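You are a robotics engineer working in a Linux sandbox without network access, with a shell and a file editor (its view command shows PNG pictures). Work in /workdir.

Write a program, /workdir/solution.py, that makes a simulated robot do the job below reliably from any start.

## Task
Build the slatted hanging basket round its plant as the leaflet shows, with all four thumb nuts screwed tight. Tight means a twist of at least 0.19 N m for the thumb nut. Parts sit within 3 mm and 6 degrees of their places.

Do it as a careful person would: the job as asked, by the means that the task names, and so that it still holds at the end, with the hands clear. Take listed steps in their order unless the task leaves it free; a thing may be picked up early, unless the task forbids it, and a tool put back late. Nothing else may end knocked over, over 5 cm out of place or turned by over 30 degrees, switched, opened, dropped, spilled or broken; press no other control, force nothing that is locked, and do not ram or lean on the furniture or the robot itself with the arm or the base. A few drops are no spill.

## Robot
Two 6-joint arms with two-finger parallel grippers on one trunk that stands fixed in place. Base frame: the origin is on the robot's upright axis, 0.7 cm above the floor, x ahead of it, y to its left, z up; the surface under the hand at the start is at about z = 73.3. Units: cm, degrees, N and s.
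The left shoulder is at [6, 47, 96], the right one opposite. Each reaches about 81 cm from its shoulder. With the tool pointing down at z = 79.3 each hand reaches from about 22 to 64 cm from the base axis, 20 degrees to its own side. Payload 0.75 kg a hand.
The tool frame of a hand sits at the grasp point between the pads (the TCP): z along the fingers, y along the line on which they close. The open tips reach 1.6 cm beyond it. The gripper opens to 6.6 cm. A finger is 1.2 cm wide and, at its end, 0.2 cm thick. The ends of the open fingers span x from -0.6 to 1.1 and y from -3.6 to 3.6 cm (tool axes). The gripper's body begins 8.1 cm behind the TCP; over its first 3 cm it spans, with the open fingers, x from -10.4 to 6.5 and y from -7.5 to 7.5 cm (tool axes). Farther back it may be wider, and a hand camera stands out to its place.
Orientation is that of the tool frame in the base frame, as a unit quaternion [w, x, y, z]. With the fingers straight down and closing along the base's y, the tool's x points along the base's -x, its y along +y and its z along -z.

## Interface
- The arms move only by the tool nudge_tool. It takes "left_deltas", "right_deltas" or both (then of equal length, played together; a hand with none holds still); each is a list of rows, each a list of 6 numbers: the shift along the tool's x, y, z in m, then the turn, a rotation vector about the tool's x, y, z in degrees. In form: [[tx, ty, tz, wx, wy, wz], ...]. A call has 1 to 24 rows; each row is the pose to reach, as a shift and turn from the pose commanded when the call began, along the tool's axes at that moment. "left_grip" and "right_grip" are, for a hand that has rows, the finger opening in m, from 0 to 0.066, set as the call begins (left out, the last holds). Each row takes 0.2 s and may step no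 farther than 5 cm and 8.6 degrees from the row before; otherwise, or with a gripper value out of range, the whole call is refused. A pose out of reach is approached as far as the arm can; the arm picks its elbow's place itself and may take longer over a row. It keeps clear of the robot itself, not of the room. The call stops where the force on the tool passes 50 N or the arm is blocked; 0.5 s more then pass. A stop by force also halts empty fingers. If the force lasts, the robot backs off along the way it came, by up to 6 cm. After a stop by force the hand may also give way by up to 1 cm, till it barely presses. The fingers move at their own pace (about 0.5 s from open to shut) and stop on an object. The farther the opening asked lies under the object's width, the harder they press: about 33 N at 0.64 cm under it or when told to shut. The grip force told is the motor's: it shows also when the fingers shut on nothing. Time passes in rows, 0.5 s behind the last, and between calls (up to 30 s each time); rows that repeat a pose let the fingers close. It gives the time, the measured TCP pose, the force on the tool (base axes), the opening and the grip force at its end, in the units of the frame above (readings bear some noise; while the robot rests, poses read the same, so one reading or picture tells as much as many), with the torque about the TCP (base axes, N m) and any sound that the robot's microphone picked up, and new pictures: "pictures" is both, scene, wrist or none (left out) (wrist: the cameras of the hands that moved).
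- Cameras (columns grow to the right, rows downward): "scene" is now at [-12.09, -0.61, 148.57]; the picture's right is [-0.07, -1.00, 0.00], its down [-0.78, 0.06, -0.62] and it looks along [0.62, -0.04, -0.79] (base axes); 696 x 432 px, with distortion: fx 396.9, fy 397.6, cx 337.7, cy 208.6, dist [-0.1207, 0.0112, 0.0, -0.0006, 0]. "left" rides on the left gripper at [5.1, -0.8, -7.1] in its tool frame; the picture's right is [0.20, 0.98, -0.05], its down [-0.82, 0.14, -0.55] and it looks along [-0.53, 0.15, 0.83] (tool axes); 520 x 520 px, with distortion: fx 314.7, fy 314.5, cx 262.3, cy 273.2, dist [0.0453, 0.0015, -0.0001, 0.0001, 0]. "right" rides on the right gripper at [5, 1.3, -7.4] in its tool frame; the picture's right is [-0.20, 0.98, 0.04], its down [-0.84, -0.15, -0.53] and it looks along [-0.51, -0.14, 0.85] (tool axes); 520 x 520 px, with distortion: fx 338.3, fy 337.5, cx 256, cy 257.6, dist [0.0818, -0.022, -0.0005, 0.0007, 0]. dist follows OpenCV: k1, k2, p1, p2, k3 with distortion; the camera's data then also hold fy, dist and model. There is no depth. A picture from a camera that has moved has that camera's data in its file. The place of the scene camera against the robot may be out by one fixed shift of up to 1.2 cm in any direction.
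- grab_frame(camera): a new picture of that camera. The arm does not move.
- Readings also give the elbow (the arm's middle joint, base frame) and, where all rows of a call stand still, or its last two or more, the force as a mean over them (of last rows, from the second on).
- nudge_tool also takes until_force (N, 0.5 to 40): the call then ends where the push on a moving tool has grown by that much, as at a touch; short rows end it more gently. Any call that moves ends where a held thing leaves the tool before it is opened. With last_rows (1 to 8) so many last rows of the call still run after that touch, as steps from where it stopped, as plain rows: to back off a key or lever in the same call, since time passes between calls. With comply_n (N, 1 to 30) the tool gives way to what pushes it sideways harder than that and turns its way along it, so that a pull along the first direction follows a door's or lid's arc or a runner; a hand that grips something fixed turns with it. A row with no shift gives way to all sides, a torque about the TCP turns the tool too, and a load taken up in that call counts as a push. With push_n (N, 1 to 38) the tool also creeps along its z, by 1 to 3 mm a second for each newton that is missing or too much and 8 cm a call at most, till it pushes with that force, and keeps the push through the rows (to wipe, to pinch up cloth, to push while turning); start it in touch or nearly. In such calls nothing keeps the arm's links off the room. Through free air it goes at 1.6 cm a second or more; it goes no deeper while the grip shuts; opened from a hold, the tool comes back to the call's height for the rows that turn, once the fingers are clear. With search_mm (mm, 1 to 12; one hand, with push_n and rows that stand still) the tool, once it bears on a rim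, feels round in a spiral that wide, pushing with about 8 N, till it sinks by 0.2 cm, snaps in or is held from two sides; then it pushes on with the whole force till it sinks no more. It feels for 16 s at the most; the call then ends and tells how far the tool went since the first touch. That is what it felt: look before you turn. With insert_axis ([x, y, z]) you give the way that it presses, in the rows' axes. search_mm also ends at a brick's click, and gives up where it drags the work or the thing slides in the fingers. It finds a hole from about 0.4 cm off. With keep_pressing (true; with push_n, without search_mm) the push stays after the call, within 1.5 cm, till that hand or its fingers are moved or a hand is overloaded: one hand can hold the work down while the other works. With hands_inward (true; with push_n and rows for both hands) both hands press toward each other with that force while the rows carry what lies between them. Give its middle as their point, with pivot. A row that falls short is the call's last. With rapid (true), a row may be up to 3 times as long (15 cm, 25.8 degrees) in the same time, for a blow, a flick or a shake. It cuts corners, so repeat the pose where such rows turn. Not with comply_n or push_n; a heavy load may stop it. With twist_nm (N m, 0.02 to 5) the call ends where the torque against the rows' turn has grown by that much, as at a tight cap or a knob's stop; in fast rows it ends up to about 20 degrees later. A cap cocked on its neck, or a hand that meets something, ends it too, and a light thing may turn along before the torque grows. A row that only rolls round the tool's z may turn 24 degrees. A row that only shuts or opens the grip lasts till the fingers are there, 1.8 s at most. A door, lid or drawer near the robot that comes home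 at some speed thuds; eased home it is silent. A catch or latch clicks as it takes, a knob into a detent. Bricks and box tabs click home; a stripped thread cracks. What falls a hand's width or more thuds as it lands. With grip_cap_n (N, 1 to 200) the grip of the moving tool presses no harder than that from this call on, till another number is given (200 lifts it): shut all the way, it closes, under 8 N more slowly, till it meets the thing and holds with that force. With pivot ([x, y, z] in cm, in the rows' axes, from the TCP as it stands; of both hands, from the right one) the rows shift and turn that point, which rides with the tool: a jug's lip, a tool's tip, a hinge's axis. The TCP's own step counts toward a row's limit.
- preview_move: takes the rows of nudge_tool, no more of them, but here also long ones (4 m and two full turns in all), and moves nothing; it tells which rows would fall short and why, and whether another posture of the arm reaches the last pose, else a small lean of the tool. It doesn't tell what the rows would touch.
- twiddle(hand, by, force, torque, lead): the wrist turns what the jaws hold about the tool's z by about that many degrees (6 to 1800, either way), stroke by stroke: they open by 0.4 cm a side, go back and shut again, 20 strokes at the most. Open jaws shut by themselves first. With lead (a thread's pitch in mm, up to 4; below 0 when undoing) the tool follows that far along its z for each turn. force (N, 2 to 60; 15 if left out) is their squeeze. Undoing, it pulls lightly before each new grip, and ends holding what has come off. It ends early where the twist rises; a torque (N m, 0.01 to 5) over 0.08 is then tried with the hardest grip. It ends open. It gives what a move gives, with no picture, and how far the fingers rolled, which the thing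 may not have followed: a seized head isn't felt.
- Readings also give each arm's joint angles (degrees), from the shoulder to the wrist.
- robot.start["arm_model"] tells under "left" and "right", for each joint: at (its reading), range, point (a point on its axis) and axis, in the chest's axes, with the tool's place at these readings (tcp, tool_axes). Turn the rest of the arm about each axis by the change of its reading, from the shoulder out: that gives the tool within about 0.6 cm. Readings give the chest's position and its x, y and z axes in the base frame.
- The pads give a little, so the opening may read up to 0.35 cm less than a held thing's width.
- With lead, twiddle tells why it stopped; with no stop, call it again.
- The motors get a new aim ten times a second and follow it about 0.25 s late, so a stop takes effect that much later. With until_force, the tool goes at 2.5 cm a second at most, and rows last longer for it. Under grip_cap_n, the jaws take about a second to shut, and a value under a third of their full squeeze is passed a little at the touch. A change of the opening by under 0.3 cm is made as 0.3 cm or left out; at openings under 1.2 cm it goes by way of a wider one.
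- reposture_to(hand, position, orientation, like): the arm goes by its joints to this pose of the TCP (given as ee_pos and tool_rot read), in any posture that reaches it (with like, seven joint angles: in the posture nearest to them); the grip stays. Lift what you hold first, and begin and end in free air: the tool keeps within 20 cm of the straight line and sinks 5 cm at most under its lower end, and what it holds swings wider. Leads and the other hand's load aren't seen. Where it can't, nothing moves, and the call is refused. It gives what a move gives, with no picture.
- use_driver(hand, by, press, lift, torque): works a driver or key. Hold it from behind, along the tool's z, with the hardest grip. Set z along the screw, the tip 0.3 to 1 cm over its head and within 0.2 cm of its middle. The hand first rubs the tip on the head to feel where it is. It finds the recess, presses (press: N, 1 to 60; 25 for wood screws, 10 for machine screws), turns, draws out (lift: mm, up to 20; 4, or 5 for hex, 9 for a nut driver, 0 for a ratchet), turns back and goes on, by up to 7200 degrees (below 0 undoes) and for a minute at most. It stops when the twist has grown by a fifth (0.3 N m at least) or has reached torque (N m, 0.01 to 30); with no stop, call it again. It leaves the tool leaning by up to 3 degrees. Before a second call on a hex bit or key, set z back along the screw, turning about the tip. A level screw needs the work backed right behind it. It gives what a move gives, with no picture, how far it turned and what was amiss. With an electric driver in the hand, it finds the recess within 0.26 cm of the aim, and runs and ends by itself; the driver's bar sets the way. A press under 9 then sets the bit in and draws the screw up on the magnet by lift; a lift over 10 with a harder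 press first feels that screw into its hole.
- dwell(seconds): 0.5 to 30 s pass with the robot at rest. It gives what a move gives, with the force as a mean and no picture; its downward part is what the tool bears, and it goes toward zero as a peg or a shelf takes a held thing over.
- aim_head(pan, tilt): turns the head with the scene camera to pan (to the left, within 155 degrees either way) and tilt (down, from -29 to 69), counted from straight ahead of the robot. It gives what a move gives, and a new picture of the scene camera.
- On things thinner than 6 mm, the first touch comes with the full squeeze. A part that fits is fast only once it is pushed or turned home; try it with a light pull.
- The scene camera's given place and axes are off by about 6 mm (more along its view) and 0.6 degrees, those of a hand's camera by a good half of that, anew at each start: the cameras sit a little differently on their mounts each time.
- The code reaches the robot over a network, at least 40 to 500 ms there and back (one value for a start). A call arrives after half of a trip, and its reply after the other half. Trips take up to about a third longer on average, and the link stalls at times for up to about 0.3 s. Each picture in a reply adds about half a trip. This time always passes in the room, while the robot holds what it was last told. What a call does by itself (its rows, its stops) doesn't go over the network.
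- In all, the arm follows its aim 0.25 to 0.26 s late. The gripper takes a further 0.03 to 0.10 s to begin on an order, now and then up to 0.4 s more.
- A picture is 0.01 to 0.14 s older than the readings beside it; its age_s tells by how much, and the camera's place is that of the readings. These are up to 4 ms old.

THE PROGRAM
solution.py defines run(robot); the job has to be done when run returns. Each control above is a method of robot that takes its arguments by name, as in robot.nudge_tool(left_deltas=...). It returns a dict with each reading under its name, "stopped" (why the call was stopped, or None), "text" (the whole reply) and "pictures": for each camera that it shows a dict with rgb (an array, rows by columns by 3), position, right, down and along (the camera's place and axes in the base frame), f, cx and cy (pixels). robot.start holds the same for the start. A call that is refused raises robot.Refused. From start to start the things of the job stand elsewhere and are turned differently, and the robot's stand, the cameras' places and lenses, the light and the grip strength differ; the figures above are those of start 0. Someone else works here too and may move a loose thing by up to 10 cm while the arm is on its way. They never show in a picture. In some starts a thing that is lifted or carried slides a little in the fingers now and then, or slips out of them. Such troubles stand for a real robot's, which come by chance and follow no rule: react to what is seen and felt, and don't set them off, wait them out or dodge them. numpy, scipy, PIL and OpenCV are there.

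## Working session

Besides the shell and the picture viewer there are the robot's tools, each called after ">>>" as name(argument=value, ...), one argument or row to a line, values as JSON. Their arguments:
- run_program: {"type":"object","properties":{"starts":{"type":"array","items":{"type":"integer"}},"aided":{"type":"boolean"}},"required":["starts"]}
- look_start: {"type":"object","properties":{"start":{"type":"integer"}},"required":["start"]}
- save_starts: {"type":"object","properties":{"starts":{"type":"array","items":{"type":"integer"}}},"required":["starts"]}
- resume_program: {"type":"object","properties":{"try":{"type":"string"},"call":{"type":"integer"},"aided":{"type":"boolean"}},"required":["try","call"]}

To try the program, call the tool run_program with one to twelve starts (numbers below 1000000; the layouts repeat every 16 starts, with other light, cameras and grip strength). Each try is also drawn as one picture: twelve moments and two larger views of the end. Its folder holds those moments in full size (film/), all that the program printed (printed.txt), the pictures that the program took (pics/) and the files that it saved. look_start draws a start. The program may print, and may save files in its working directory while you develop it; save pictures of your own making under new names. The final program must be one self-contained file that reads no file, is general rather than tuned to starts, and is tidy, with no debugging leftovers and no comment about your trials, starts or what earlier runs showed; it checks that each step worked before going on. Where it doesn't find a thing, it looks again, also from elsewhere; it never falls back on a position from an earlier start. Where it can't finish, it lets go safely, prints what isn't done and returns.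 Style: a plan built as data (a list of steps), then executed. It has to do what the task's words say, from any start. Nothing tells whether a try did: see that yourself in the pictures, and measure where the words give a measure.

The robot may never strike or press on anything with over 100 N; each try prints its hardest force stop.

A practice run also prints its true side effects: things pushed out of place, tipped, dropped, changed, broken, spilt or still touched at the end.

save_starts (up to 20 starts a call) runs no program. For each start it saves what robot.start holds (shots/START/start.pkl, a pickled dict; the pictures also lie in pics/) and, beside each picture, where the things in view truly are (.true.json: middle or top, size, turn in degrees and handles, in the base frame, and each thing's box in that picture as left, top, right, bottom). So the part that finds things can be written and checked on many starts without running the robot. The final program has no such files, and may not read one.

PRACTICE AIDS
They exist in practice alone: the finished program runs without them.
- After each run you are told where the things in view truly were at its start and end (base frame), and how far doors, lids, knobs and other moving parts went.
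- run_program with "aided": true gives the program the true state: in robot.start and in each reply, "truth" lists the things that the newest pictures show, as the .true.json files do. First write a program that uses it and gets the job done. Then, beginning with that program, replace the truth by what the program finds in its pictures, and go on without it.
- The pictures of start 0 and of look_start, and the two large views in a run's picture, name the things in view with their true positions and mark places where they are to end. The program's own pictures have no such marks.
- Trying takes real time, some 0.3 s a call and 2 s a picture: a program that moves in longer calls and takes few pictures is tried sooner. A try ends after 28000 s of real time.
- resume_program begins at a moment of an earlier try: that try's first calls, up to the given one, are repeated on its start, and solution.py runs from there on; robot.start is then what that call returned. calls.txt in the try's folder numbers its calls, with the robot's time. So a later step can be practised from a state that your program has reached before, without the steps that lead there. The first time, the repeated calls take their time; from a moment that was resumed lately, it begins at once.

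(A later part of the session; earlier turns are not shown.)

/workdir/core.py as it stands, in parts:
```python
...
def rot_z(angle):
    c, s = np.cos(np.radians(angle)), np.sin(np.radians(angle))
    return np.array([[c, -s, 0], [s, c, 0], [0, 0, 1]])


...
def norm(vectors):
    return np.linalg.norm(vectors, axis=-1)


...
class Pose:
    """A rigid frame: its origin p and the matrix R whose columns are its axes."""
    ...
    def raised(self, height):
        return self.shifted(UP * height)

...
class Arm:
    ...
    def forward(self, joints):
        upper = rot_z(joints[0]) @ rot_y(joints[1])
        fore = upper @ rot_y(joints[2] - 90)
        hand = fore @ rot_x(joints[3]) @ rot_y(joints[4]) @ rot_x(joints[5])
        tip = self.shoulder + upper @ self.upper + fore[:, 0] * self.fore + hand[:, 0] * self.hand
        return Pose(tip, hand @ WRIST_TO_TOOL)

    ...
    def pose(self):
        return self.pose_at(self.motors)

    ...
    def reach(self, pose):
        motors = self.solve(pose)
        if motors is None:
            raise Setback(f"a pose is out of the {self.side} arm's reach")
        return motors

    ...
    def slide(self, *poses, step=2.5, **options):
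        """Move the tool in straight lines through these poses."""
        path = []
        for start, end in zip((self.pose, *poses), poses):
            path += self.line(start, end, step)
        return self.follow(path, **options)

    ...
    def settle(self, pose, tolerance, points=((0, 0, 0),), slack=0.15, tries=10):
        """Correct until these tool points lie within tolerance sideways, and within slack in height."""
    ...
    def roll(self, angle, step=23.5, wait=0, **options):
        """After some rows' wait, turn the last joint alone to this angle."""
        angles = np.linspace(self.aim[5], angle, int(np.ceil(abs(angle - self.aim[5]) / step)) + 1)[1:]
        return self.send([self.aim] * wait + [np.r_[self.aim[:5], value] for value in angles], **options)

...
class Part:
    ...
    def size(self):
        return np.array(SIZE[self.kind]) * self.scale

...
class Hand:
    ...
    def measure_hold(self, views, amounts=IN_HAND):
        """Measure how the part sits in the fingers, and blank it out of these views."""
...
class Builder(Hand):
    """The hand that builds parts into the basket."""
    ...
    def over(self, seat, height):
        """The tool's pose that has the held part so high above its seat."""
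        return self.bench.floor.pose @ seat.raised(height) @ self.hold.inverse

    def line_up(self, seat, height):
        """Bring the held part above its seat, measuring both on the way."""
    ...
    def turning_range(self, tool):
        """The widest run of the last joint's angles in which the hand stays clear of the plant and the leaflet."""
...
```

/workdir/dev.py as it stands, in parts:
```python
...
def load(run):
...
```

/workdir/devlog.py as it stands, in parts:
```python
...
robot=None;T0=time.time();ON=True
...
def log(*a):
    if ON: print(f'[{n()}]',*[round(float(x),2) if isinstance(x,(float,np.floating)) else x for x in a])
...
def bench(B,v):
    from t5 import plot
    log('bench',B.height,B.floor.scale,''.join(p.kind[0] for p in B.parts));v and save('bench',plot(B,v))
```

```bash
cd /workdir && cat src/85_build.py src/90_job.py harness.py solution.py devlog.py build.sh ed.py lj.py nl.py mont.py
```

```text
# ---------------------------------------------------------------- building

TIGHT = 0.3               # N m that the nuts are given, well above the 0.19 asked for
# Sideways shifts and turns with which one try after another is aimed at a hole.
TRIES = [(0, 0, 0), (0, 0, 0), (0.1, 0, 0), (-0.1, 0, 0), (0, 0.07, 0.6), (0, -0.07, -0.6), (0, 0.1, 0), (0, -0.1, 0)]


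class Builder(Hand):
    """The hand that builds parts into the basket."""

    def measure_floor(self):
        """Measure the bare floor from several sides."""
        floor = self.bench.floor
        facing = heading(floor.pose.p - self.arm.shoulder)
        self.inspect(floor, rot_z(facing) @ FINGERS_DOWN)
        views = [floor.view] + [self.view_basket(rot_z(facing + yaw) @ FINGERS_DOWN) for yaw in (-50, 50)]
        measured, share = self.bench.fit_basket(views, (0.2, 0.2, 0.2, 0.7, 0.7, 1, 0))
        dev.basket(self.bench, floor.pose, measured, share, views)  # DEV
        if share < 0.55:
            raise Setback("the basket's floor isn't where it was")
        self.bench.move_basket(measured.pose)
        self.bench.site = measured.pose

    def view_basket(self, turn):
        return self.travel(self.viewpoint(self.bench.floor.at(UP * ROD_TOP), turn, 11), grip=WIDE_OPEN, look=True)

    def measure_basket(self, views):
        """Find where the basket has slid to since it was last measured."""
        bench, floor, site = self.bench, self.bench.floor, self.bench.site
        top = Pose(UP * ROD_TOP * floor.scale)
        middle = [*floor.pose(top.p)[:2], site(top.p)[2]]
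        bench.move_basket(Pose(middle, rot_z(floor.pose.yaw - site.yaw) @ site.R) @ top.inverse)
        measured, share = floor, 0.0
        for drift in (0.25, 0.7):
            fit = bench.fit_basket(views, spread_about(top, (drift, drift, 0.1, 0.3, 0.3, 5 * drift)))
            if fit[1] > share + 0.05:
                measured, share = fit
        dev.basket(bench, floor.pose, measured, share, views)  # DEV
        if share < 0.5:
            raise Setback("the basket isn't where it was")
        bench.move_basket(measured.pose)

    def over(self, seat, height):
        """The tool's pose that has the held part so high above its seat."""
        return self.bench.floor.pose @ seat.raised(height) @ self.hold.inverse

    def line_up(self, seat, height):
        """Bring the held part above its seat, measuring both on the way."""
        tool, floor = self.over(seat, height), self.bench.floor
        aside = np.sign(tool.inverse(floor.pose.p)[1]) * 2.5
        views = [self.travel(self.viewpoint(floor.at(UP * ROD_TOP), tool.R, 11, aside), look=True),
                 self.travel(tool, look=True)]
        self.measure_hold(views)
        self.measure_basket(views)

    def set_plant(self, seat, drop):
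        """Stand the pot in its ring."""
        arm, ring = self.arm, (RING_TOP - SIZE["floor"][2]) * self.part.scale
        self.measure_hold([self.part.view])
        self.travel(self.over(seat, 13))
        for x, y, _ in TRIES:
            view = arm.slide(self.over(seat, ring + 1.2), step=1.5, hold=2, look=True)
            self.measure_hold([view])
            aimed = seat.shifted([2 * x, 2 * y, 0])
            arm.slide(self.over(aimed, ring + 0.4), step=0.5, hold=1)
            arm.settle(self.over(aimed, ring + 0.4), 0.06, [self.hold.p], slack=0.25, tries=6)
            if self.lower(self.over(aimed, 0), 0.6) < 0.6:
                return self.leave(seat)
        raise Setback("the pot doesn't go into its ring")

    def thread(self, seat, drop):
        """Slide a slat or a strap down over its two rods."""
        top = ROD_TOP * self.part.scale - seat.p[2]
        self.measure_hold([self.part.view])
        for x, y, yaw in TRIES:
            self.line_up(seat, top + 2.2)
            ahead = -np.sign(self.hold.R[0, 0])
            if self._enter(seat @ Pose([x, y * ahead, 0], rot_z(yaw)), top):
                self.arm.slide(self.over(seat, min(drop + 0.15, top - 0.9)), step=0.8, hold=1, learn=False)
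                dev.log("down", drop, self.arm.pose.p - self.over(seat, drop + 0.15).p, self.arm.force)  # DEV
                return self.leave(seat)
            self.arm.slide(self.arm.pose.raised(2.5), step=0.8, learn=False)
        raise Setback(f"{NAMES[self.part.kind]} doesn't go over its rods")

    def _enter(self, seat, top):
        """Lower the held part onto the rods' ends. Tells whether both went into its holes."""
        arm, before = self.arm, self.hold
        holes = self.hold(np.array([[-ROD, 0, 0], [ROD, 0, 0]]) * self.part.scale)
        arm.slide(self.over(seat, top + 0.45), step=0.6, hold=1)
        good = arm.settle(self.over(seat, top + 0.35), 0.045, holes)
        dev.log("settled", good, (arm.pose(holes) - self.over(seat, top + 0.35)(holes)).ravel())  # DEV
        for depth in (0.3, 0.9):
            tool = self.over(seat, top - depth)
            view = arm.slide(tool, step=0.35, hold=1, learn=False, look=depth > 0.5)
            dev.log("depth", depth, (arm.pose(holes) - tool(holes)).ravel(), arm.force)  # DEV
            if arm.pose.p[2] - tool.p[2] + arm.force[2] / 40 > 0.55:
                return False
        self.measure_hold([view])
        return abs(to_rotvec(before.R.T @ self.hold.R)[1]) < 2.8

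    def leave(self, seat):
        """Let go of a part in its seat, draw the hand out, and see that it sits there."""
        arm, part, floor = self.arm, self.part, self.bench.floor
        part.pose, part.built = floor.pose @ seat, True
        self.release()
        if part.kind == "plant":
            self.back_off()
        else:
            arm.slide(arm.pose.raised(max(2.5, floor.at(UP * ROD_TOP)[2] + 3 - arm.pose.p[2])), step=1.5)
        view = self.travel(self.viewpoint(part.pose(UP * part.size[2] / 2), arm.pose.R, 16), grip=WIDE_OPEN, look=True)
        self.measure_basket([view])
        edges = self.bench.edges_in_sight(part, model_edges(part.kind), [view])
        measured, share = fit_edges(part, [view], (0.06, 0.06, 0.4, 0.5, 2, 0.4, 0), edges)
        dev.fit("seat", part, measured, share, view)  # DEV

    def turning_range(self, tool):
        """The widest run of the last joint's angles in which the hand stays clear of the plant and the leaflet."""
        room = Room(self.bench, [part for part in self.bench.parts if part.kind == "plant"])
        motors = self.arm.reach(tool)
        angles = np.arange(-160, 161, 8)
        runs = ndimage.label([room.around(self.arm, np.r_[motors[:5], angle], 3.5) > 0.2 for angle in angles])[0]
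        if not runs.any():
            raise Setback("there is no room to turn a nut")
        return angles[runs == np.bincount(runs[runs > 0]).argmax()][[0, -1]]

    def screw_on(self, seat, drop):
        """Start the held nut on its rod and turn it tight."""
        arm, nut, floor = self.arm, self.part, self.bench.floor
        self.measure_hold([nut.view])
        first, last = self.turning_range(self.over(seat, 0))
        seat = seat @ Pose(R=rot_z(arm.reach(self.over(seat, 0))[5] - first))
        self.line_up(seat, drop + 2.2)
        dev.log("range", first, last, "hold", self.hold.p, to_rotvec(self.hold.R))  # DEV
        arm.slide(self.over(seat, drop + 0.45), step=0.6, hold=1)
        arm.settle(self.over(seat, drop + 0.35), 0.04, [self.hold.p])
        arm.slide(self.over(seat, drop - 0.3), step=0.3, hold=1, learn=False)
        dev.log("pressed", arm.pose.p - self.over(seat, drop).p, arm.force)  # DEV
        arm.roll(last)
        dev.log("turned", arm.pose.p - self.over(seat, drop).p, arm.force, arm.torque)  # DEV
        nut.pose, nut.built, self.part = floor.pose @ seat.raised(drop - 0.1), True, None
        for stroke in range(30):
            view = arm.roll(first, wait=2, grip=nut.size[1] + 0.9, look=True)
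            measured, share = fit_edges(nut, [view], (0.15, 0.15, 0.1, 0, 0, 0, 0))
            dev.fit("nut", nut, measured, share, view)  # DEV
            self.bench.move_basket(floor.pose.shifted((measured.pose.p - nut.pose.p) * [1, 1, 0]))
            self.measure_basket([view])
            measured, share = fit_edges(nut, [view], (0.01, 0.01, 0.15, 0, 0, 0, 0))
            nut.pose = floor.pose @ seat.raised(floor.pose.inverse(measured.pose.p)[2] - seat.p[2])
            tool = Pose(nut.pose(self.grasp.tool.p), self.over(seat, 0).R)
            dev.log("to go", floor.pose.inverse(nut.pose.p)[2] - seat.p[2], share, "off", tool.inverse(arm.pose.p))  # DEV
            arm.settle(tool, 0.1, slack=0.12, tries=3)
            try:
                arm.roll(last, 23.5 if floor.pose.inverse(nut.pose.p)[2] - seat.p[2] > 0.25 else 8, wait=3, grip=0, twist_nm=TIGHT)
            except Setback as stop:
                dev.log(stop, dev.robot.last["text"])  # DEV
                break
            dev.log("stroke", stroke, arm.gap, arm.force, arm.torque, arm.motors[5] - last)  # DEV
        arm.rest(3)
        dev.log("after", arm.force, arm.torque, arm.motors[5])  # DEV
        arm.rest(2, grip=self.grasp.opening)
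        arm.slide(arm.pose.raised(3.5))
        arm.anchor()


# ---------------------------------------------------------------- the job

class Job:
    """The robot at its table. Each step of the plan is one of these methods."""

    def __init__(self, robot):
        self.robot = robot
        self.arms = {side: Arm(robot, side) for side in ("left", "right")}
        self.bench = self.planner = self.busy = None
        self.hands, self.surveys = {}, 0

    def hand(self, arm):
        """The hand of this arm, once the other one is out of its way."""
        if self.busy is not arm:
            self.park()
        self.busy = arm
        return self.hands[arm]

    def park(self):
        if self.busy:
            self.hands[self.busy].travel(self.busy.above(*SURVEY_VIEWS[-1]))
        self.busy = None

    def look_round(self, places):
        """Pictures of the table from both hands, from slightly other places each time."""
        shift = np.array([7, -2, 1, 12, 0, 0]) * np.sin(2 * self.surveys)
        self.surveys += 1
        return [arm.swing(arm.above(*(place + shift)), hold=2, grip=WIDE_OPEN, look=True)
                for arm in self.arms.values() for place in places]

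    def survey(self):
        for arm in self.arms.values():
            arm.slide(arm.pose.raised(max(0.0, SURVEY_VIEWS[0][2] - arm.pose.p[2])))
            arm.anchor()
            arm.swing(arm.above(*SURVEY_VIEWS[-1]))
        views = self.look_round(SURVEY_VIEWS)
        height = calibrate(self.arms, views)
        for arm in self.arms.values():
            arm.balance = balance_of([view for view in views if view.arm is arm], height)
        bench = Bench(views, height)
        bench.take_stock(views)
        self.bench, self.planner = bench, Planner(bench, list(self.arms.values()))
        self.hands = {arm: Builder(arm, self.planner) for arm in self.arms.values()}
        dev.bench(bench, views)  # DEV

    def recover(self):
        """After a setback: empty the hand, and see anew where everything is."""
        if self.busy:
            self.hands[self.busy].give_up()
        if self.bench:
            self.park()
            self.bench.take_stock(self.look_round(SURVEY_VIEWS[::2]))
            dev.bench(self.bench, None)  # DEV

    def move(self, part, wanted=None):
        """Lay a part where the builder can take it with one of the wanted grasps. Tells whether there was a way."""
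        move = self.planner.shift(part, wanted or [grasp for grasp in grasps_of(part.kind, part.scale) if grasp.builds])
        if move:
            arm, grasp, spot = move
            dev.log("MOVE", arm.side, part.kind, part.pose.p, "to", spot.p, spot.yaw, grasp.cost)  # DEV
            self.hand(arm).take(part, grasp)
            self.hand(arm).put_down(spot)
        return move is not None

    def set_floor(self):
        bench, planner, floor = self.bench, self.planner, self.bench.floor
        bench.site, grasp = planner.choose_site()
        dev.log("SITE", planner.builder.side, floor.pose.p, bench.site.p, bench.site.yaw - floor.pose.yaw)  # DEV
        for part in planner.in_the_way():
            self.move(part)
        if grasp:
            self.hand(planner.builder).take(floor, planner.floor_grasp(bench.site, bench.loose()) or grasp)
            self.hand(planner.builder).put_down(bench.site)
        self.hand(planner.builder).measure_floor()

    def build_in(self, kind, layer, side):
        bench, planner, seat = self.bench, self.planner, seat_of(kind, layer, side)
        for _ in range(4):
            parts = sorted(bench.loose(kind), key=lambda part: planner.builder.reach_to(part.pose.p))
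            if not parts:
                raise Setback(f"{NAMES[kind]} is missing")
            fittings = planner.fittings(bench.floor, kind, seat, planner.room(parts[0] if kind == "plant" else None))
            ways = [(cost + fittings[grasp][0], part, grasp)
                    for part in parts for cost, grasp in planner.takes(planner.builder, part, fittings)]
            if ways:
                cost, part, grasp = min(ways, key=lambda way: way[0])
                _, pose, drop = fittings[grasp]
                dev.log("TAKE", kind, part.pose.p, cost, grasp.cost, "drop", drop)  # DEV
                hand = self.hand(planner.builder)
                hand.take(part, grasp)
                act = {"plant": hand.set_plant, "nut": hand.screw_on}.get(kind, hand.thread)
                return act(bench.floor.pose.inverse @ pose, drop)
            if not fittings or not any(self.move(part, list(fittings)) for part in parts):
                break
        raise Setback(f"no hand can bring {NAMES[kind]} to its seat")


LAYERS = ("brown", "brown", "white", "white", "brown", "brown", "strap")

PLAN = [("look over the table", Job.survey, ()),
        ("stand the floor within reach", Job.set_floor, ()),
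        ("stand the plant in its ring", Job.build_in, ("plant", 0, 0)),
        *[(f"thread {NAMES[kind]} of layer {layer + 1} on the rods", Job.build_in, (kind, layer, side))
          for layer, kind in enumerate(LAYERS) for side in (-1, 1)],
        *[(f"screw nut {corner + 1} tight", Job.build_in, ("nut", len(LAYERS), corner)) for corner in range(4)],
        ("take the hands away", Job.park, ())]
import sys,os,pickle,traceback,time
import core,devlog
from core import *
from dev import Rec
def begin(robot,resume=None):
    robot=devlog.robot=Rec(robot);sys.stdout=open('log.txt','w',buffering=1);first=0
    if resume:
        first,job=pickle.load(open(f'/workdir/runs/{resume[0]}/ck{resume[1]}.pkl','rb'));robot.n=resume[1];job.robot=robot
        for a in job.arms.values(): a.robot=robot;a.read(robot.start)
    else: job=Job(robot)
    return robot,job,first
def run(robot,resume=None,last=99):
    out=sys.stdout;robot,job,first=begin(robot,resume);t0=time.time()
    try:
        for k,(title,action,args) in list(enumerate(PLAN))[first:last]:
            devlog.log('=== STEP',k,title,'t',robot.last['clock'],'real',round(time.time()-t0))
            if k: pickle.dump((k,job),open(f'ck{robot.n}.pkl','wb'))
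            for t in range(3):
                try:
                    if t: job.recover()
                    action(job,*args);break
                except Setback as e:
                    devlog.log('!!! SETBACK',e);print('setback',k,robot.n,e,file=out)
                    if t==2: raise
    except BaseException as e:
        traceback.print_exc(file=sys.stdout);print('ENDED at',k,robot.n,repr(e)[:200],file=out)
import sys; sys.path.insert(0,'/workdir')
import harness
def run(robot): harness.run(robot)
import numpy as np, cv2, os, time
np.set_printoptions(precision=2,suppress=True,linewidth=220)
robot=None;T0=time.time();ON=True
def n(): return robot.n if robot else 0
def log(*a):
    if ON: print(f'[{n()}]',*[round(float(x),2) if isinstance(x,(float,np.floating)) else x for x in a])
def draw(v,part=None,pts=(),m=None):
    from core import model_edges
    im=v.rgb[...,::-1].copy()
    if part is not None:
        m=model_edges(part.kind) if m is None else m;X=part.at(m[:,0]);f=np.einsum('nkj,nj->nk',m[:,2:]@part.pose.R.T,v.pose.p-X)>0;k=np.where(f.all(1),(m[:,2]*m[:,3]).sum(1)<.9,f.any(1))
        for p in v.project(X[k]):
            x,y=np.round(p).astype(int)
            if 0<=x<519 and 0<=y<519: im[y:y+2,x:x+1]=(255,255,0) if v.clear[y,x] else (0,0,255)
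    for p in pts: cv2.drawMarker(im,tuple(np.round(v.project(p)).astype(int).clip(-999,999).tolist()),(0,0,255),0,9,1)
    return im
def save(tag,im):
    if robot: os.makedirs('d',exist_ok=True);cv2.imwrite(f'd/{n():04d}_{tag}.jpg',im)
def fit(tag,old,new,share,view):
    from core import to_rotvec
    d=old.pose.inverse@new.pose;log(tag,old.kind,'share',share,d.p,to_rotvec(d.R),*(['z',new.pose.p[2]] if tag=='look' else []));save(tag,draw(view,new))
def basket(B,old,new,share,views):
    from core import to_rotvec,UP,ROD_TOP,Pose,model_edges
    t=Pose(UP*ROD_TOP*new.scale);d=(old@t).inverse@new.pose@t;log('basket',share,d.p,to_rotvec(d.R))
    ims=[draw(v,new,m=m) for v,m in zip(views[-2:],B.edges_in_sight(new,np.vstack([model_edges('floor'),model_edges('rods')]),views[-2:]))]
    for k,im in enumerate(ims): save(f'basket{k}',im)
    return ims
def bench(B,v):
    from t5 import plot
    log('bench',B.height,B.floor.scale,''.join(p.kind[0] for p in B.parts));v and save('bench',plot(B,v))
#!/bin/bash
cd /workdir; cat src/*.py > core.py
def rep(f,a,b,n=1):
    p='/workdir/src/'+[x for x in __import__('os').listdir('/workdir/src') if x.startswith(str(f).zfill(2))][0];s=open(p).read()
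    assert a in s,(f,a);open(p,'w').write(s.replace(a,b) if n==0 else s.replace(a,b,n))
def between(f,a,b,new):
    p='/workdir/src/'+[x for x in __import__('os').listdir('/workdir/src') if x.startswith(str(f).zfill(2))][0];s=open(p).read()
    i=s.index(a);j=s.index(b,i) if b else len(s);open(p,'w').write(s[:i]+new+s[j:])
"""load a run's job checkpoint and its views"""
from cv import *; from mont import mont
def job(run,ck=None):
    cks=sorted(int(f.split('/ck')[-1][:-4]) for f in glob.glob(f'/workdir/runs/{run}/ck*.pkl'))
    ck=max(c for c in cks if ck is None or c<=ck)
    return pickle.load(open(f'/workdir/runs/{run}/ck{ck}.pkl','rb'))[1]
_L={}
def calls(run):
    if run not in _L: _L[run]=dev.load('/workdir/runs/'+run)
    return _L[run]
def view(run,J,n,first=0):
    o=calls(run)[n-first][2];c=list(o['pictures'])[0];a=J.arms[c];a.read(o);return View(dev.withrgb(o)['pictures'][c],a)
import sys,re
for f in sys.argv[1:]:
    print('\n#',f,end='')
    for l in open(f'runs/{f}/log.txt'):
        if 'range' in l: print('\n',l.split()[0],end=' ')
        elif 'to go' in l: print(l.split()[3],end='')
        elif 'stroke' in l: print('(%s)'%re.findall(r'\[([^\]]*)\]',l)[2].split()[2],end=' ')
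        elif 'stopped in' in l and l[0]=='[': print(' STOP',re.search(r'row \d+',l)[0],end=' ')
        elif 'SETBACK' in l: print('!!',end=' ')
import sys,cv2,numpy as np,os
def mont(files,out,cols=3,rot=False,scale=1):
    ims=[]
    for f in files:
        im=cv2.imread(f) if isinstance(f,str) else f
        if rot: im=im[::-1,::-1].copy()
        if scale!=1: im=cv2.resize(im,None,fx=scale,fy=scale,interpolation=cv2.INTER_AREA if scale<1 else cv2.INTER_CUBIC)
        if isinstance(f,str): cv2.putText(im,os.path.basename(f)[:-4],(3,14),0,.5,(0,0,255),1)
        ims.append(im)
    h=max(i.shape[0] for i in ims);w=max(i.shape[1] for i in ims)
    ims=[np.pad(i,((0,h-i.shape[0]),(0,w-i.shape[1]),(0,0))) for i in ims]
    while len(ims)%cols: ims.append(0*ims[0])
    cv2.imwrite(out,np.vstack([np.hstack(ims[i:i+cols]) for i in range(0,len(ims),cols)]))
if __name__=='__main__':
    mont(sys.argv[4:],'/workdir/tmp/m.jpg',int(sys.argv[1]),sys.argv[2]=='r',float(sys.argv[3]))
```

```bash
cd /workdir && python nl.py 014_start19 014_start5 014_start22 014_start30; echo; grep -n "STEP 1[6-9]\|STEP 2" runs/014_start*/log.txt; sed -n '/STEP 17/,$p' runs/014_start22/log.txt | cut -c1-220 | head -50; cat dev.py; ls runs/014_start22 | head -40
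```

```text
# 014_start19!! 
 [585] 0.8(-0.01) 0.7(0.03) 0.59(0.02) 0.53(0.04) 0.43(0.24) 0.36 STOP row 6 
 [619] 0.73(-0.01) 0.62(0.01) 0.53(0.05) 0.46(0.05) 0.34(0.19) 0.29 STOP row 6 
 [669] 0.8(0.08) 0.71(0.01) 0.58(0.) 0.49(0.03) 0.39(0.23) 0.34 STOP row 6 
 [728] 0.75(0.03) 0.65(0.04) 0.55(0.08) 0.48(0.03) 0.4(0.13) 0.32 STOP row 6 
# 014_start5!! 
 [567] 1.09(-0.03) 1.03(0.01) 0.94(0.04) 0.86(0.04) 0.73(0.05) 0.57(0.02) 0.55 STOP row 15 !!  STOP row 4 !! 
# 014_start22
 [594] 0.79(-0.02) !! !! !! 
# 014_start30
 [520] 1.05(0.) 0.86(0.03) 0.86(0.01) 0.77(-0.02) 0.61(0.01) 0.44(0.14) 0.32 STOP row 6 
 [594] 0.9(0.01) 0.82(0.) 0.7(-0.01) 0.57(0.03) 0.51(0.01) 0.43(0.09) 0.33(0.11) !! !! !! 
runs/014_start19/log.txt:7:[42] === STEP 2 stand the plant in its ring t 120.4 real 100
runs/014_start19/log.txt:299:[535] === STEP 16 thread a strap of layer 7 on the rods t 1078.9 real 802
runs/014_start19/log.txt:323:[570] === STEP 17 screw nut 1 tight t 1140.7 real 857
runs/014_start19/log.txt:381:[606] === STEP 18 screw nut 2 tight t 1240.6 real 1014
runs/014_start19/log.txt:439:[653] === STEP 19 screw nut 3 tight t 1339.5 real 1131
runs/014_start19/log.txt:497:[707] === STEP 20 screw nut 4 tight t 1453.3 real 1258
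runs/014_start19/log.txt:561:[763] === STEP 21 take the hands away t 1577.0 real 1395
runs/014_start22/log.txt:16:[59] === STEP 2 stand the plant in its ring t 160.8 real 129
runs/014_start22/log.txt:293:[534] === STEP 16 thread a strap of layer 7 on the rods t 1071.8 real 778
runs/014_start22/log.txt:317:[582] === STEP 17 screw nut 1 tight t 1168.6 real 848
runs/014_start30/log.txt:14:[57] === STEP 2 stand the plant in its ring t 164.9 real 128
runs/014_start30/log.txt:258:[466] === STEP 16 thread a strap of layer 7 on the rods t 989.5 real 730
runs/014_start30/log.txt:278:[506] === STEP 17 screw nut 1 tight t 1067.3 real 834
runs/014_start30/log.txt:340:[562] === STEP 18 screw nut 2 tight t 1200.2 real 1029
runs/014_start5/log.txt:7:[41] === STEP 2 stand the plant in its ring t 126.7 real 104
runs/014_start5/log.txt:305:[503] === STEP 16 thread a strap of layer 7 on the rods t 1079.3 real 833
runs/014_start5/log.txt:328:[557] === STEP 17 screw nut 1 tight t 1210.2 real 924
runs/014_start5/log.txt:390:[609] === STEP 18 screw nut 2 tight t 1334.8 real 1116
[582] === STEP 17 screw nut 1 tight t 1168.6 real 848
[582] TAKE nut [ 41.41 -35.81  73.23] 1.13 0.0 drop 1.13
[584] look nut share 0.88 [-0.02 -0.02  0.1 ] [0. 0. 0.] z 73.33
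[585] look nut share 0.86 [-0.01 -0.03  0.06] [0. 0. 0.] z 73.38
[589] at grasp [-0.03 -0.    0.07] [-1.2  0.  -0.4]
[590] gap 2.34 2.32
[591] hold nut share 0.97 [ 0.06  0.06 -0.13] [ 0.02  0.05 -0.  ]
[594] hold nut share 0.91 [-0.01 -0.    0.01] [-0.11  0.11 -0.  ]
[594] basket 0.71 [0.   0.02 0.01] [-0.01 -0.07  0.  ]
[594] range -160 160 hold [-0.06  0.    1.84] [-68.76 166.01  -0.29]
[602] pressed [-0.02 -0.01 -0.19] [1.2 1.  2. ]
[603] turned [-0.06 -0.07 -0.37] [-0.7 -0.6  0.6] [-0.32 -0.08  0.03]
[604] nut nut share 0.83 [-0.06  0.06 -0.14] [0. 0. 0.]
[604] basket 0.76 [-0.03 -0.01  0.05] [-0.01  0.13  0.26]
[604] to go 0.79 0.8 off [-0.04  0.06  0.19]
[606] stroke 0 2.26 [0.4 0.8 0. ] [-0.44 -0.14 -0.02] -0.6
[607] nut nut share 0.9 [-0.11  0.11 -0.03] [0. 0. 0.]
[607] basket 0.17 [ 0.33 -0.03 -0.06] [ 0.02 -0.1  -0.34]
[607] !!! SETBACK the basket isn't where it was
[626] bench 72.94 0.94 pbbbbbbbbwwwwssnfnnn
[626] TAKE nut [ 26.03 -40.82  73.32] 4.61 0.0 drop 1.13
[628] look nut share 0.88 [-0.01 -0.04  0.04] [0. 0. 0.] z 73.36
[629] look nut share 0.29 [ 0.01 -0.    0.01] [0. 0. 0.] z 73.37
[629] !!! SETBACK a nut doesn't look as expected
[648] bench 72.94 0.94 pbbbbbbbbwwwwssnfnnn
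[648] TAKE nut [ 33.51 -45.64  73.31] 2.88 0.0 drop 1.13
[649] look nut share 0.85 [-0.01 -0.02  0.01] [0. 0. 0.] z 73.32
[650] look nut share 0.89 [-0.03  0.    0.07] [0. 0. 0.] z 73.38
[655] at grasp [0.06 0.05 0.01] [ 1.3  0.4 -1.1]
[656] gap 2.34 2.32
[657] hold nut share 0.93 [ 0.08 -0.01 -0.11] [-0.02  0.11 -0.  ]
[660] hold nut share 0.88 [ 0.01 -0.   -0.01] [-0.01 -0.09 -0.  ]
[660] basket 0.14 [-0.08 -0.59  0.01] [ 0.06  0.   -3.75]
[660] !!! SETBACK the basket isn't where it was
Traceback (most recent call last):
  File "/workdir/harness.py", line 21, in run
    action(job,*args);break
    ~~~~~~^^^^^^^^^^^
  File "/workdir/core.py", line 1696, in build_in
    return act(bench.floor.pose.inverse @ pose, drop)
  File "/workdir/core.py", line 1572, in screw_on
    self.line_up(seat, drop + 2.2)
    ~~~~~~~~~~~~^^^^^^^^^^^^^^^^^^
  File "/workdir/core.py", line 1494, in line_up
    self.measure_basket(views)
    ~~~~~~~~~~~~~~~~~~~^^^^^^^
  File "/workdir/core.py", line 1480, in measure_basket
    raise Setback("the basket isn't where it was")
core.Setback: the basket isn't where it was
"""development helpers: recorder"""
import pickle, numpy as np, time, cv2
np.set_printoptions(precision=2,suppress=True,linewidth=200)
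class Rec:
    def __init__(s,robot,path='rec.pkl'):
        s.r=robot;s.start=robot.start;s.Refused=robot.Refused;s.f=open(path,'wb');s.n=0;s.last=robot.start
        s.put('start',{},robot.start)
    def put(s,name,k,o):
        o=dict(o);o['pictures']={c:{a:b for a,b in p.items() if a!='rgb'} for c,p in o.get('pictures',{}).items()}
        pickle.dump((name,k,o),s.f);s.f.flush()
    def __getstate__(s): return {}
    def __setstate__(s,d): pass
    def __getattr__(s,name):
        if name.startswith('_') or name=='r': raise AttributeError(name)
        def call(**k):
            o=getattr(s.r,name)(**k);s.n+=1;s.last=o;s.put(name,k,o);return o
        return call
def load(run):
    import glob,os
    out=[];f=open(run+'/rec.pkl','rb')
    while True:
        try: out.append(pickle.load(f))
        except Exception: break
    files={c:sorted(glob.glob(f'{run}/pics/*_{c}.png'),key=lambda x:int(os.path.basename(x).split('_')[0])) for c in('left','right','scene')}
    for n,k,o in out:
        for c,p in o['pictures'].items(): p['file']=files[c].pop(0) if files[c] else None
    return out
def withrgb(o):
    o=dict(o);o['pictures']={c:dict(p,rgb=cv2.imread(p['file'])[:,:,::-1].copy()) for c,p in o['pictures'].items()};return o
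class End(BaseException): pass
class Replay:
    class Refused(Exception): pass
    def __init__(s,run,stop=None):
        s.L=load(run);s.start=withrgb(s.L[0][2]);s.n=0;s.stop=stop or len(s.L)-1;s.last=s.start
    def __getstate__(s): return {}
    def __setstate__(s,d): pass
    def __getattr__(s,name):
        if name.startswith('_') or name=='L': raise AttributeError(name)
        def call(**k):
            s.n+=1
            if s.n>s.stop: raise End('end')
            n,k0,o=s.L[s.n]
            if n!=name or set(k)!=set(k0): raise End(f'diverged at {s.n}: {n} {list(k0)} vs {name} {list(k)}')
            s.last=withrgb(o);return s.last
        return call
calls.txt
ck101.pkl
ck131.pkl
ck177.pkl
ck219.pkl
ck238.pkl
ck264.pkl
ck306.pkl
ck349.pkl
ck37.pkl
ck373.pkl
ck428.pkl
ck465.pkl
ck510.pkl
ck534.pkl
ck582.pkl
ck59.pkl
ck78.pkl
d
film
film.png
log.txt
pics
printed.txt
rec.pkl
solution.py
```

View /workdir/runs/014_start19/film.png

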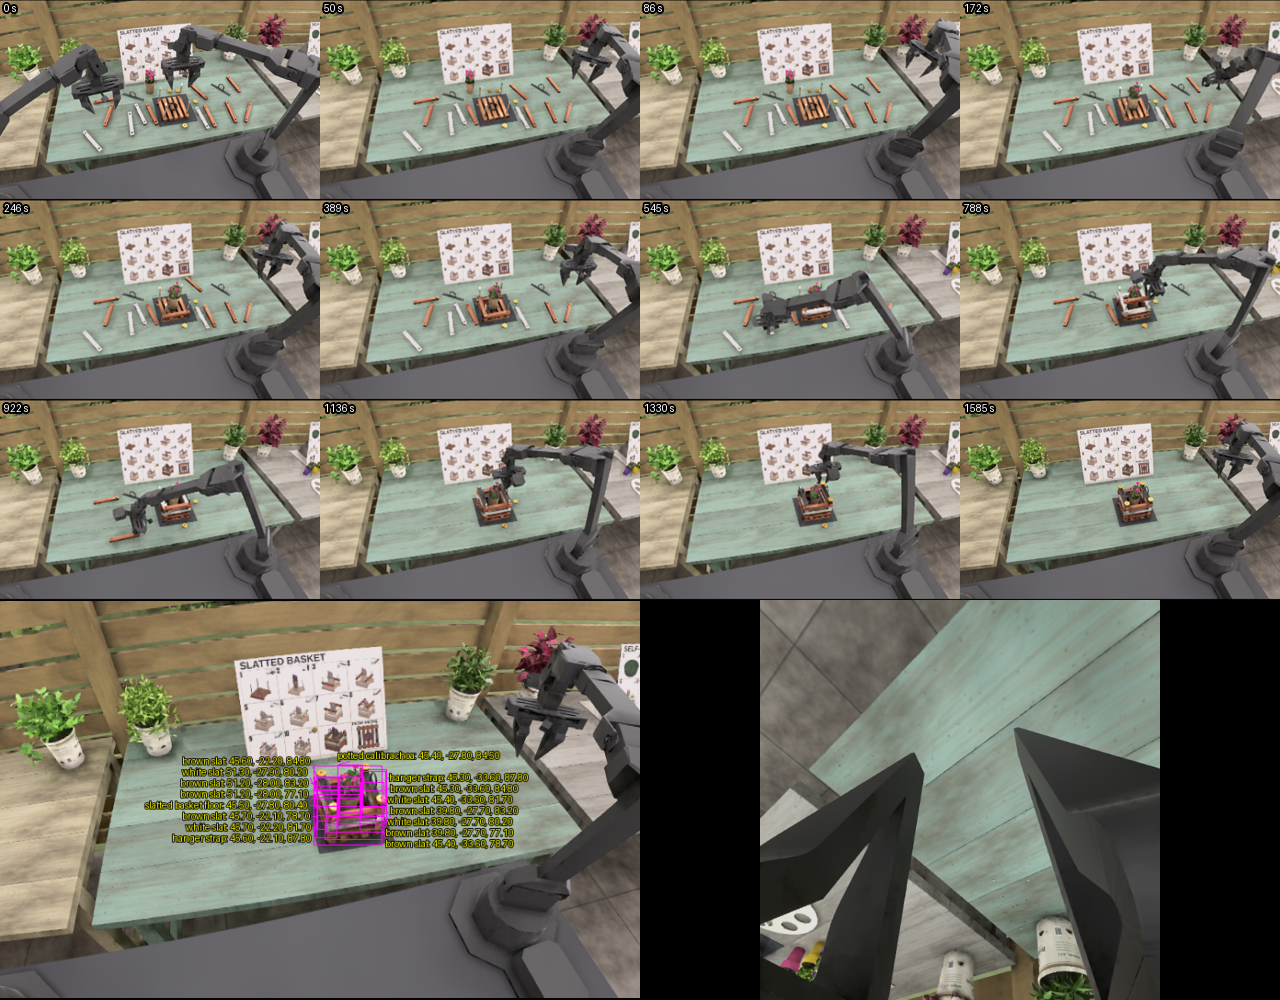

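```bash
cd /workdir && ls runs/014_start22/d | tail -22 | tr '\n' ' '; sed -n '/STEP 18/,/SETBACK/p' runs/014_start30/log.txt | cut -c1-200 | tail -48; python mont.py 3 r 0.8 runs/014_start22/d/0594_basket1.jpg runs/014_start22/d/0604_nut.jpg runs/014_start22/d/0607_nut.jpg $(ls runs/014_start30/d/*_nut.jpg | tail -3)
```

```text
0565_hold.jpg 0578_hold.jpg 0582_basket0.jpg 0582_seat.jpg 0584_look.jpg 0585_look.jpg 0591_hold.jpg 0594_basket0.jpg 0594_basket1.jpg 0594_hold.jpg 0604_basket0.jpg 0604_nut.jpg 0607_basket0.jpg 0607_nut.jpg 0628_look.jpg 0629_look.jpg 0649_look.jpg 0650_look.jpg 0657_hold.jpg 0660_basket0.jpg 0660_basket1.jpg 0660_hold.jpg [562] MOVE right nut [ 69.49 -57.89  74.87] to [ 48.6  -58.    74.69] 0.0 1.0
[565] look nut share 1.0 [0.01 0.04 0.1 ] [0. 0. 0.] z 74.97
[566] look nut share 0.98 [ 0.01 -0.    0.08] [0. 0. 0.] z 75.05
[574] at grasp [ 0.06  0.07 -0.08] [ 1.1  0.2 -0.4]
[575] gap 2.42 2.41
[579] lower 0.0 [ 0.09 -0.1   0.39] [-2.6  1.8  4.3]
[581] TAKE nut [ 48.69 -58.12  74.69] 1.18 0.0 drop 1.18
[583] look nut share 0.91 [ 0.02 -0.01  0.25] [0. 0. 0.] z 74.93
[584] look nut share 0.87 [-0.04  0.    0.19] [0. 0. 0.] z 75.12
[589] at grasp [-0.03  0.01  0.09] [ 3.6 -0.7 -3.1]
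[590] gap 2.42 2.41
[591] hold nut share 0.95 [ 0.08  0.01 -0.21] [0.07 0.28 0.  ]
[594] hold nut share 0.9 [-0.04  0.    0.07] [-0.11 -0.14 -0.  ]
[594] basket 0.62 [-0.2   0.22  0.08] [-0.06 -0.38 -1.83]
[594] range -160 160 hold [-0.    0.01  1.85] [   0.   -179.79   -0.06]
[600] pressed [ 0.17  0.03 -0.22] [0.1 0.2 3.5]
[601] turned [ 0.17 -0.01 -0.34] [1.9 1.1 7.6] [-0.19 -0.23  0.  ]
[602] nut nut share 0.93 [-0.23 -0.05 -0.1 ] [0. 0. 0.]
[602] basket 0.76 [0.19 0.16 0.01] [-0.22  0.03  0.95]
[602] to go 0.9 0.49 off [-0.11  0.03  0.16]
[604] stroke 0 2.38 [-3.8  0.  -1.5] [-0.35 -0.47  0.01] -0.7
[605] nut nut share 0.9 [-0.13  0.1   0.  ] [0. 0. 0.]
[605] basket 0.74 [0.02 0.03 0.04] [-0.28 -0.02 -0.43]
[605] to go 0.82 0.49 off [ 0.11 -0.16 -0.09]
[607] stroke 1 2.45 [3.1 0.1 0.3] [-0.03 -0.18  0.  ] -1.0
[608] nut nut share 0.87 [ 0.02  0.07 -0.01] [0. 0. 0.]
[608] basket 0.76 [0.03 0.   0.03] [-0.27  0.17 -0.6 ]
[608] to go 0.7 0.46 off [ 0.01 -0.02  0.12]
[611] stroke 2 2.42 [ 0.   0.7 -1.4] [-0.09 -0.33 -0.01] -1.0
[612] nut nut share 0.91 [-0.04  0.11  0.02] [0. 0. 0.]
[612] basket 0.78 [0.05 0.   0.03] [-0.22  0.15 -0.51]
[612] to go 0.57 0.51 off [ 0.1  -0.15 -0.36]
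[616] stroke 3 2.4 [-0.1  0.8  0.6] [-0.13 -0.22  0.03] -0.9
[617] nut nut share 0.9 [-0.07  0.05  0.02] [0. 0. 0.]
[617] basket 0.81 [ 0.05  0.01 -0.02] [-0.2   0.22 -0.41]
[617] to go 0.51 0.54 off [ 0.02 -0.03 -0.13]
[619] stroke 4 2.45 [-3.   1.   0.7] [ 0.28 -0.18  0.01] -0.8
[620] nut nut share 0.91 [-0.05  0.04  0.03] [0. 0. 0.]
[620] basket 0.8 [ 0.01 -0.01 -0.02] [-0.22  0.16 -0.65]
[620] to go 0.43 0.5 off [ 0.11 -0.05  0.16]
[622] stroke 5 2.4 [ 6.4 -0.4  0.3] [0.43 0.34 0.09] -1.3
[623] nut nut share 0.87 [-0.01  0.06  0.04] [0. 0. 0.]
[623] basket 0.83 [0.03 0.01 0.  ] [-0.26  0.13 -0.5 ]
[623] to go 0.33 0.48 off [-0.04 -0.09 -0.17]
[627] stroke 6 2.45 [ 1.8 -0.6  0.3] [0.37 0.06 0.11] -1.0
[628] nut nut share 0.82 [-0.15  0.    0.04] [0. 0. 0.]
[628] basket 0.25 [-0.15 -0.35  0.01] [-0.04  0.05 -1.48]
[628] !!! SETBACK the basket isn't where it was
```

View /workdir/tmp/m.jpg

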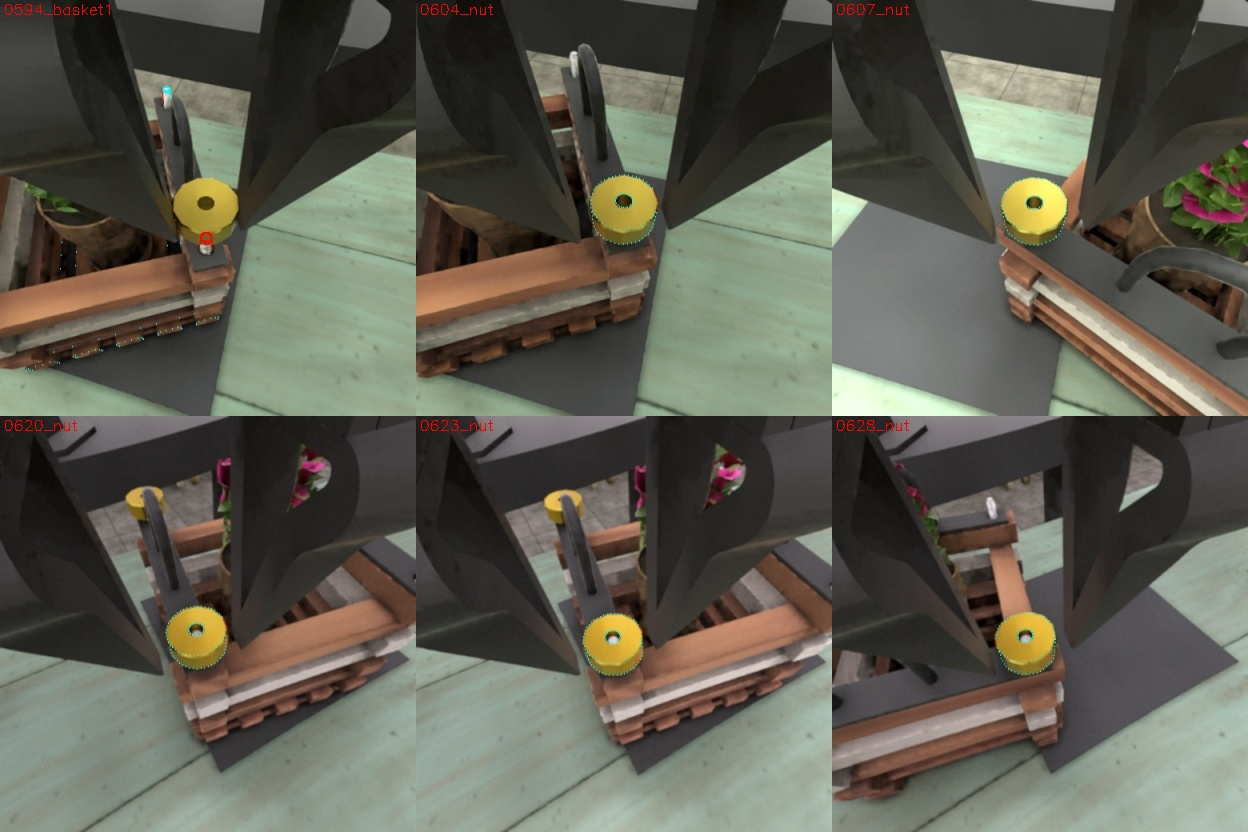

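```bash
cd /workdir && cat runs/014_start22/printed.txt | cut -c1-300; python - <<'E'
import json,glob
f=glob.glob('shots/22/pics/*right*.true.json')[0];d=json.load(open(f));print(str(d)[:900])
E
cat > xn.py <<'E'
import harness,core,devlog as dev
from core import *
def tz(arm): return float(arm.torque@arm.forward(arm.motors).R[:,2])
def truth(arm,tag=''):
    T=dev.robot.last.get('truth') or []
    T=T if isinstance(T,list) else sum(T.values(),[])
    s=''
    for t in T:
        n=str(t.get('name'))
        if 'floor' in n or ('nut' in n or 'strap' in n) and norm(np.array(t.get('middle',t.get('top')))-arm.pose.p)<8:
            s+=' | '+n[-6:]+' '+str([t[k] for k in t if k not in('name','box','size')])
    dev.log(tag,'j6',arm.motors[5],'lag',arm.motors[5]-arm.aim[5],'T',round(tz(arm),3),'F',arm.force,'z',arm.pose.p[2],'gap',arm.gap,s,dev.robot.last.get('sound',''))
def screw_on(self, seat, drop):
    arm, nut, floor = self.arm, self.part, self.bench.floor
    self.measure_hold([nut.view])
    first, last = self.turning_range(self.over(seat, 0))
    seat = seat @ Pose(R=rot_z(arm.reach(self.over(seat, 0))[5] - first))
    self.line_up(seat, drop + 2.2)
    print(str(dev.robot.last.get('truth'))[:600]);truth(arm)
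    arm.slide(self.over(seat, drop + 0.45), step=0.6, hold=1)
    arm.settle(self.over(seat, drop + 0.35), 0.04, [self.hold.p])
    arm.slide(self.over(seat, drop - 0.3), step=0.3, hold=1, learn=False,look=True);truth(arm,'pressed')
    arm.roll(last,look=True);truth(arm,'first')
    for stroke in range(8):
        arm.roll(first, wait=2, grip=nut.size[1] + 0.9, look=True);truth(arm,'back')
        arm.slide(arm.pose.raised(-0.12))
        for a in np.linspace(first,last,7)[1:]:
            arm.roll(a,wait=3,grip=0,look=True);truth(arm)
            if abs(tz(arm))>.08: 
                for k in range(6):
                    if arm.aim[5]<158: arm.roll(arm.aim[5]+6,look=True);truth(arm)
                return
Builder.screw_on=screw_on
E
cat > solution.py <<'E'
import sys; sys.path.insert(0,'/workdir')
import harness,xn
def run(robot): harness.run(robot,('014_start22',582),18)
E
```

```text
setback 17 607 the basket isn't where it was
setback 17 629 a nut doesn't look as expected
setback 17 660 the basket isn't where it was
ENDED at 17 660 Setback("the basket isn't where it was")
{'time_s': 0.0, 'things': [{'name': 'slatted basket floor', 'centre': [40.8, -17.4, 79.8], 'size': [14.2, 14.2, 12.9], 'yaw': -61.0, 'tilt': 0, 'foot_top_z': [73.3, 86.3], 'box': [320, -7, 531, 222]}, {'name': 'potted calibrachoa', 'centre': [54.8, -24.5, 81.1], 'size': [5.3, 5.3, 16.1], 'yaw': 48.0, 'tilt': 0, 'foot_top_z': [73.1, 89.2], 'box': [330, 208, 404, 323]}, {'name': 'brown slat', 'centre': [36.8, -3.2, 73.9], 'size': [14.2, 1.7, 1.5], 'yaw': -158.0, 'tilt': 0, 'foot_top_z': [73.1, 74.6]}, {'name': 'brown slat', 'centre': [41.1, -58.3, 73.9], 'size': [14.2, 1.7, 1.5], 'yaw': 178.0, 'tilt': 0, 'foot_top_z': [73.1, 74.6], 'box': [-4, 104, 54, 220]}, {'name': 'brown slat', 'centre': [52.7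, -13.0, 73.9], 'size': [14.2, 1.7, 1.5], 'yaw': -87.0, 'tilt': 0, 'foot_top_z': [73.1, 74.6], 'box': [387, 168, 527, 212]}, {'name': 'brown slat', 'centre': [35.2, 16.3, 73.9], 'size': [14.2, 1.7
```

>>> resume_program(
  try="014_start22",
  call=582,
  aided=true,
)

```text
start 22: the program ran to its end; ended at 1200 s after 14 calls; force stops 0; side effects: sb nut is still touched; picture: runs/015_start22/film.png
truly, at the start (base frame, cm): slatted basket floor middle [40.8, -17.4, 79.8], turned -61.0 degrees; potted calibrachoa middle [54.8, -24.5, 81.1], turned 48.0 degrees; brown slat middle [36.8, -3.2, 73.9], turned -158.0 degrees; brown slat middle [41.1, -58.3, 73.9], turned 178.0 degrees; brown slat middle [52.7, -13.0, 73.9], turned -87.0 degrees; brown slat middle [35.2, 16.3, 73.9], turned -20.0 degrees; white slat middle [29.1, 1.7, 73.9], turned -2.0 degrees; white slat middle [60.4, -47.0, 73.9], turned -155.0 degrees; white slat middle [25.1, -57.3, 73.9], turned -95.0 degrees; white slat middle [26.9, -16.5, 73.9], turned -88.0 degrees; brown slat middle [29.5, -33.0, 73.9], turned 29.0 degrees; brown slat middle [30.5, -45.1, 73.9], turned -3.0 degrees; brown slat middle [38.7, 7.5, 73.9], turned 168.0 degrees; brown slat middle [50.8, 20.7, 73.9], turned 33.0 degrees; hanger strap middle [57.8, 3.8, 75.4], turned -88.0 degrees; hanger strap middle [53.4, -37.4, 75.4], turned 136.0 degrees
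truly, at the end (base frame, cm): slatted basket floor middle [40.8, -17.6, 79.8], turned -60.0 degrees; potted calibrachoa middle [40.8, -17.7, 83.8], turned -42.0 degrees; brown slat middle [35.9, -20.5, 76.5], turned 120.0 degrees; brown slat middle [45.7, -14.8, 82.5], turned 120.0 degrees; brown slat middle [45.8, -14.8, 76.5], turned -60.0 degrees; brown slat middle [43.6, -22.5, 84.0], turned -150.0 degrees; white slat middle [38.0, -12.8, 81.0], turned 30.0 degrees; white slat middle [45.7, -14.8, 79.5], turned -60.0 degrees; white slat middle [36.0, -20.5, 79.5], turned -60.0 degrees; white slat middle [43.6, -22.5, 81.0], turned -150.0 degrees; brown slat middle [38.0, -12.8, 78.0], turned 30.0 degrees; brown slat middle [43.7, -22.5, 78.0], turned -150.0 degrees; brown slat middle [35.9, -20.4, 82.5], turned -60.0 degrees; brown slat middle [38.0, -12.8, 84.0], turned 30.0 degrees; hanger strap middle [38.0, -12.7, 87.0], turned 30.0 degrees; hanger strap middle [43.6, -22.5, 87.0], turned 30.0 degrees
ENDED at 17 596 TypeError("unsupported operand type(s) for -: 'NoneType' and 'float'")
```

```bash
cd /workdir && cut -c1-400 runs/015_start22/log.txt | head -14; python - <<'E'
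import dev
L=dev.load('runs/015_start22');print([t['name'] for t in L[-1][2]['truth']]); print(list(L[-1][2].keys()))
E
```

```text
[582] === STEP 17 screw nut 1 tight t 1168.6 real 0
[582] TAKE nut [ 41.41 -35.81  73.23] 1.13 0.0 drop 1.13
[584] look nut share 0.88 [-0.01 -0.03  0.08] [0. 0. 0.] z 73.31
[585] look nut share 0.85 [-0.03 -0.    0.08] [0. 0. 0.] z 73.39
[591] at grasp [ 0.    0.06 -0.26] [-2.3 -1.2  0.7]
[592] gap 2.34 2.32
[593] hold nut share 0.92 [ 0.08  0.08 -0.11] [ 0.07  0.   -0.  ]
[596] hold nut share 0.87 [-0.01 -0.01  0.03] [ 0.02 -0.03  0.  ]
[596] basket 0.69 [-0.02  0.01 -0.01] [0.02 0.06 0.03]
[{'name': 'slatted basket floor', 'centre': [40.8, -17.6, 79.8], 'size': [14.2, 14.2, 12.9], 'yaw': -60.0, 'tilt': 0, 'foot_top_z': [73.3, 86.3]}, {'name': 'potted calibrachoa', 'centre': [40.8, -17.7, 83.8], 'size': [5.3, 5.3, 16.1], 'yaw': -42.0, 'tilt': 0, 'foot_top_z': [75.8, 91.8]}, {'name': 'brown slat', 'centre': [35.9, -20.5, 76.5], 'size': [14.2, 1.7, 1.5], 'yaw': 120.0, 'tilt': 0, 'foot_
Traceback (most recent call last):
  File "/workdir/harness.py", line 21, in run
    action(job,*args);break
    ~~~~~~^^^^^^^^^^^
['slatted basket floor', 'potted calibrachoa', 'brown slat', 'brown slat', 'brown slat', 'brown slat', 'white slat', 'white slat', 'white slat', 'white slat', 'brown slat', 'brown slat', 'brown slat', 'brown slat', 'hanger strap', 'hanger strap']
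['stopped', 'text', 'clock', 'left_ee_pos', 'left_tool_rot', 'left_force', 'left_mean force', 'left_ft_torque', 'left_finger_gap', 'left_gripper_force', 'left_joint angles', 'left_elbow', 'right_ee_pos', 'right_tool_rot', 'right_force', 'right_mean force', 'right_ft_torque', 'right_finger_gap', 'right_gripper_force', 'right_joint angles', 'right_elbow', "right joints allow a turn about the tool's z of", 'chest position', 'chest axes', 'head pan, tilt', 'truth', 'pictures']
```

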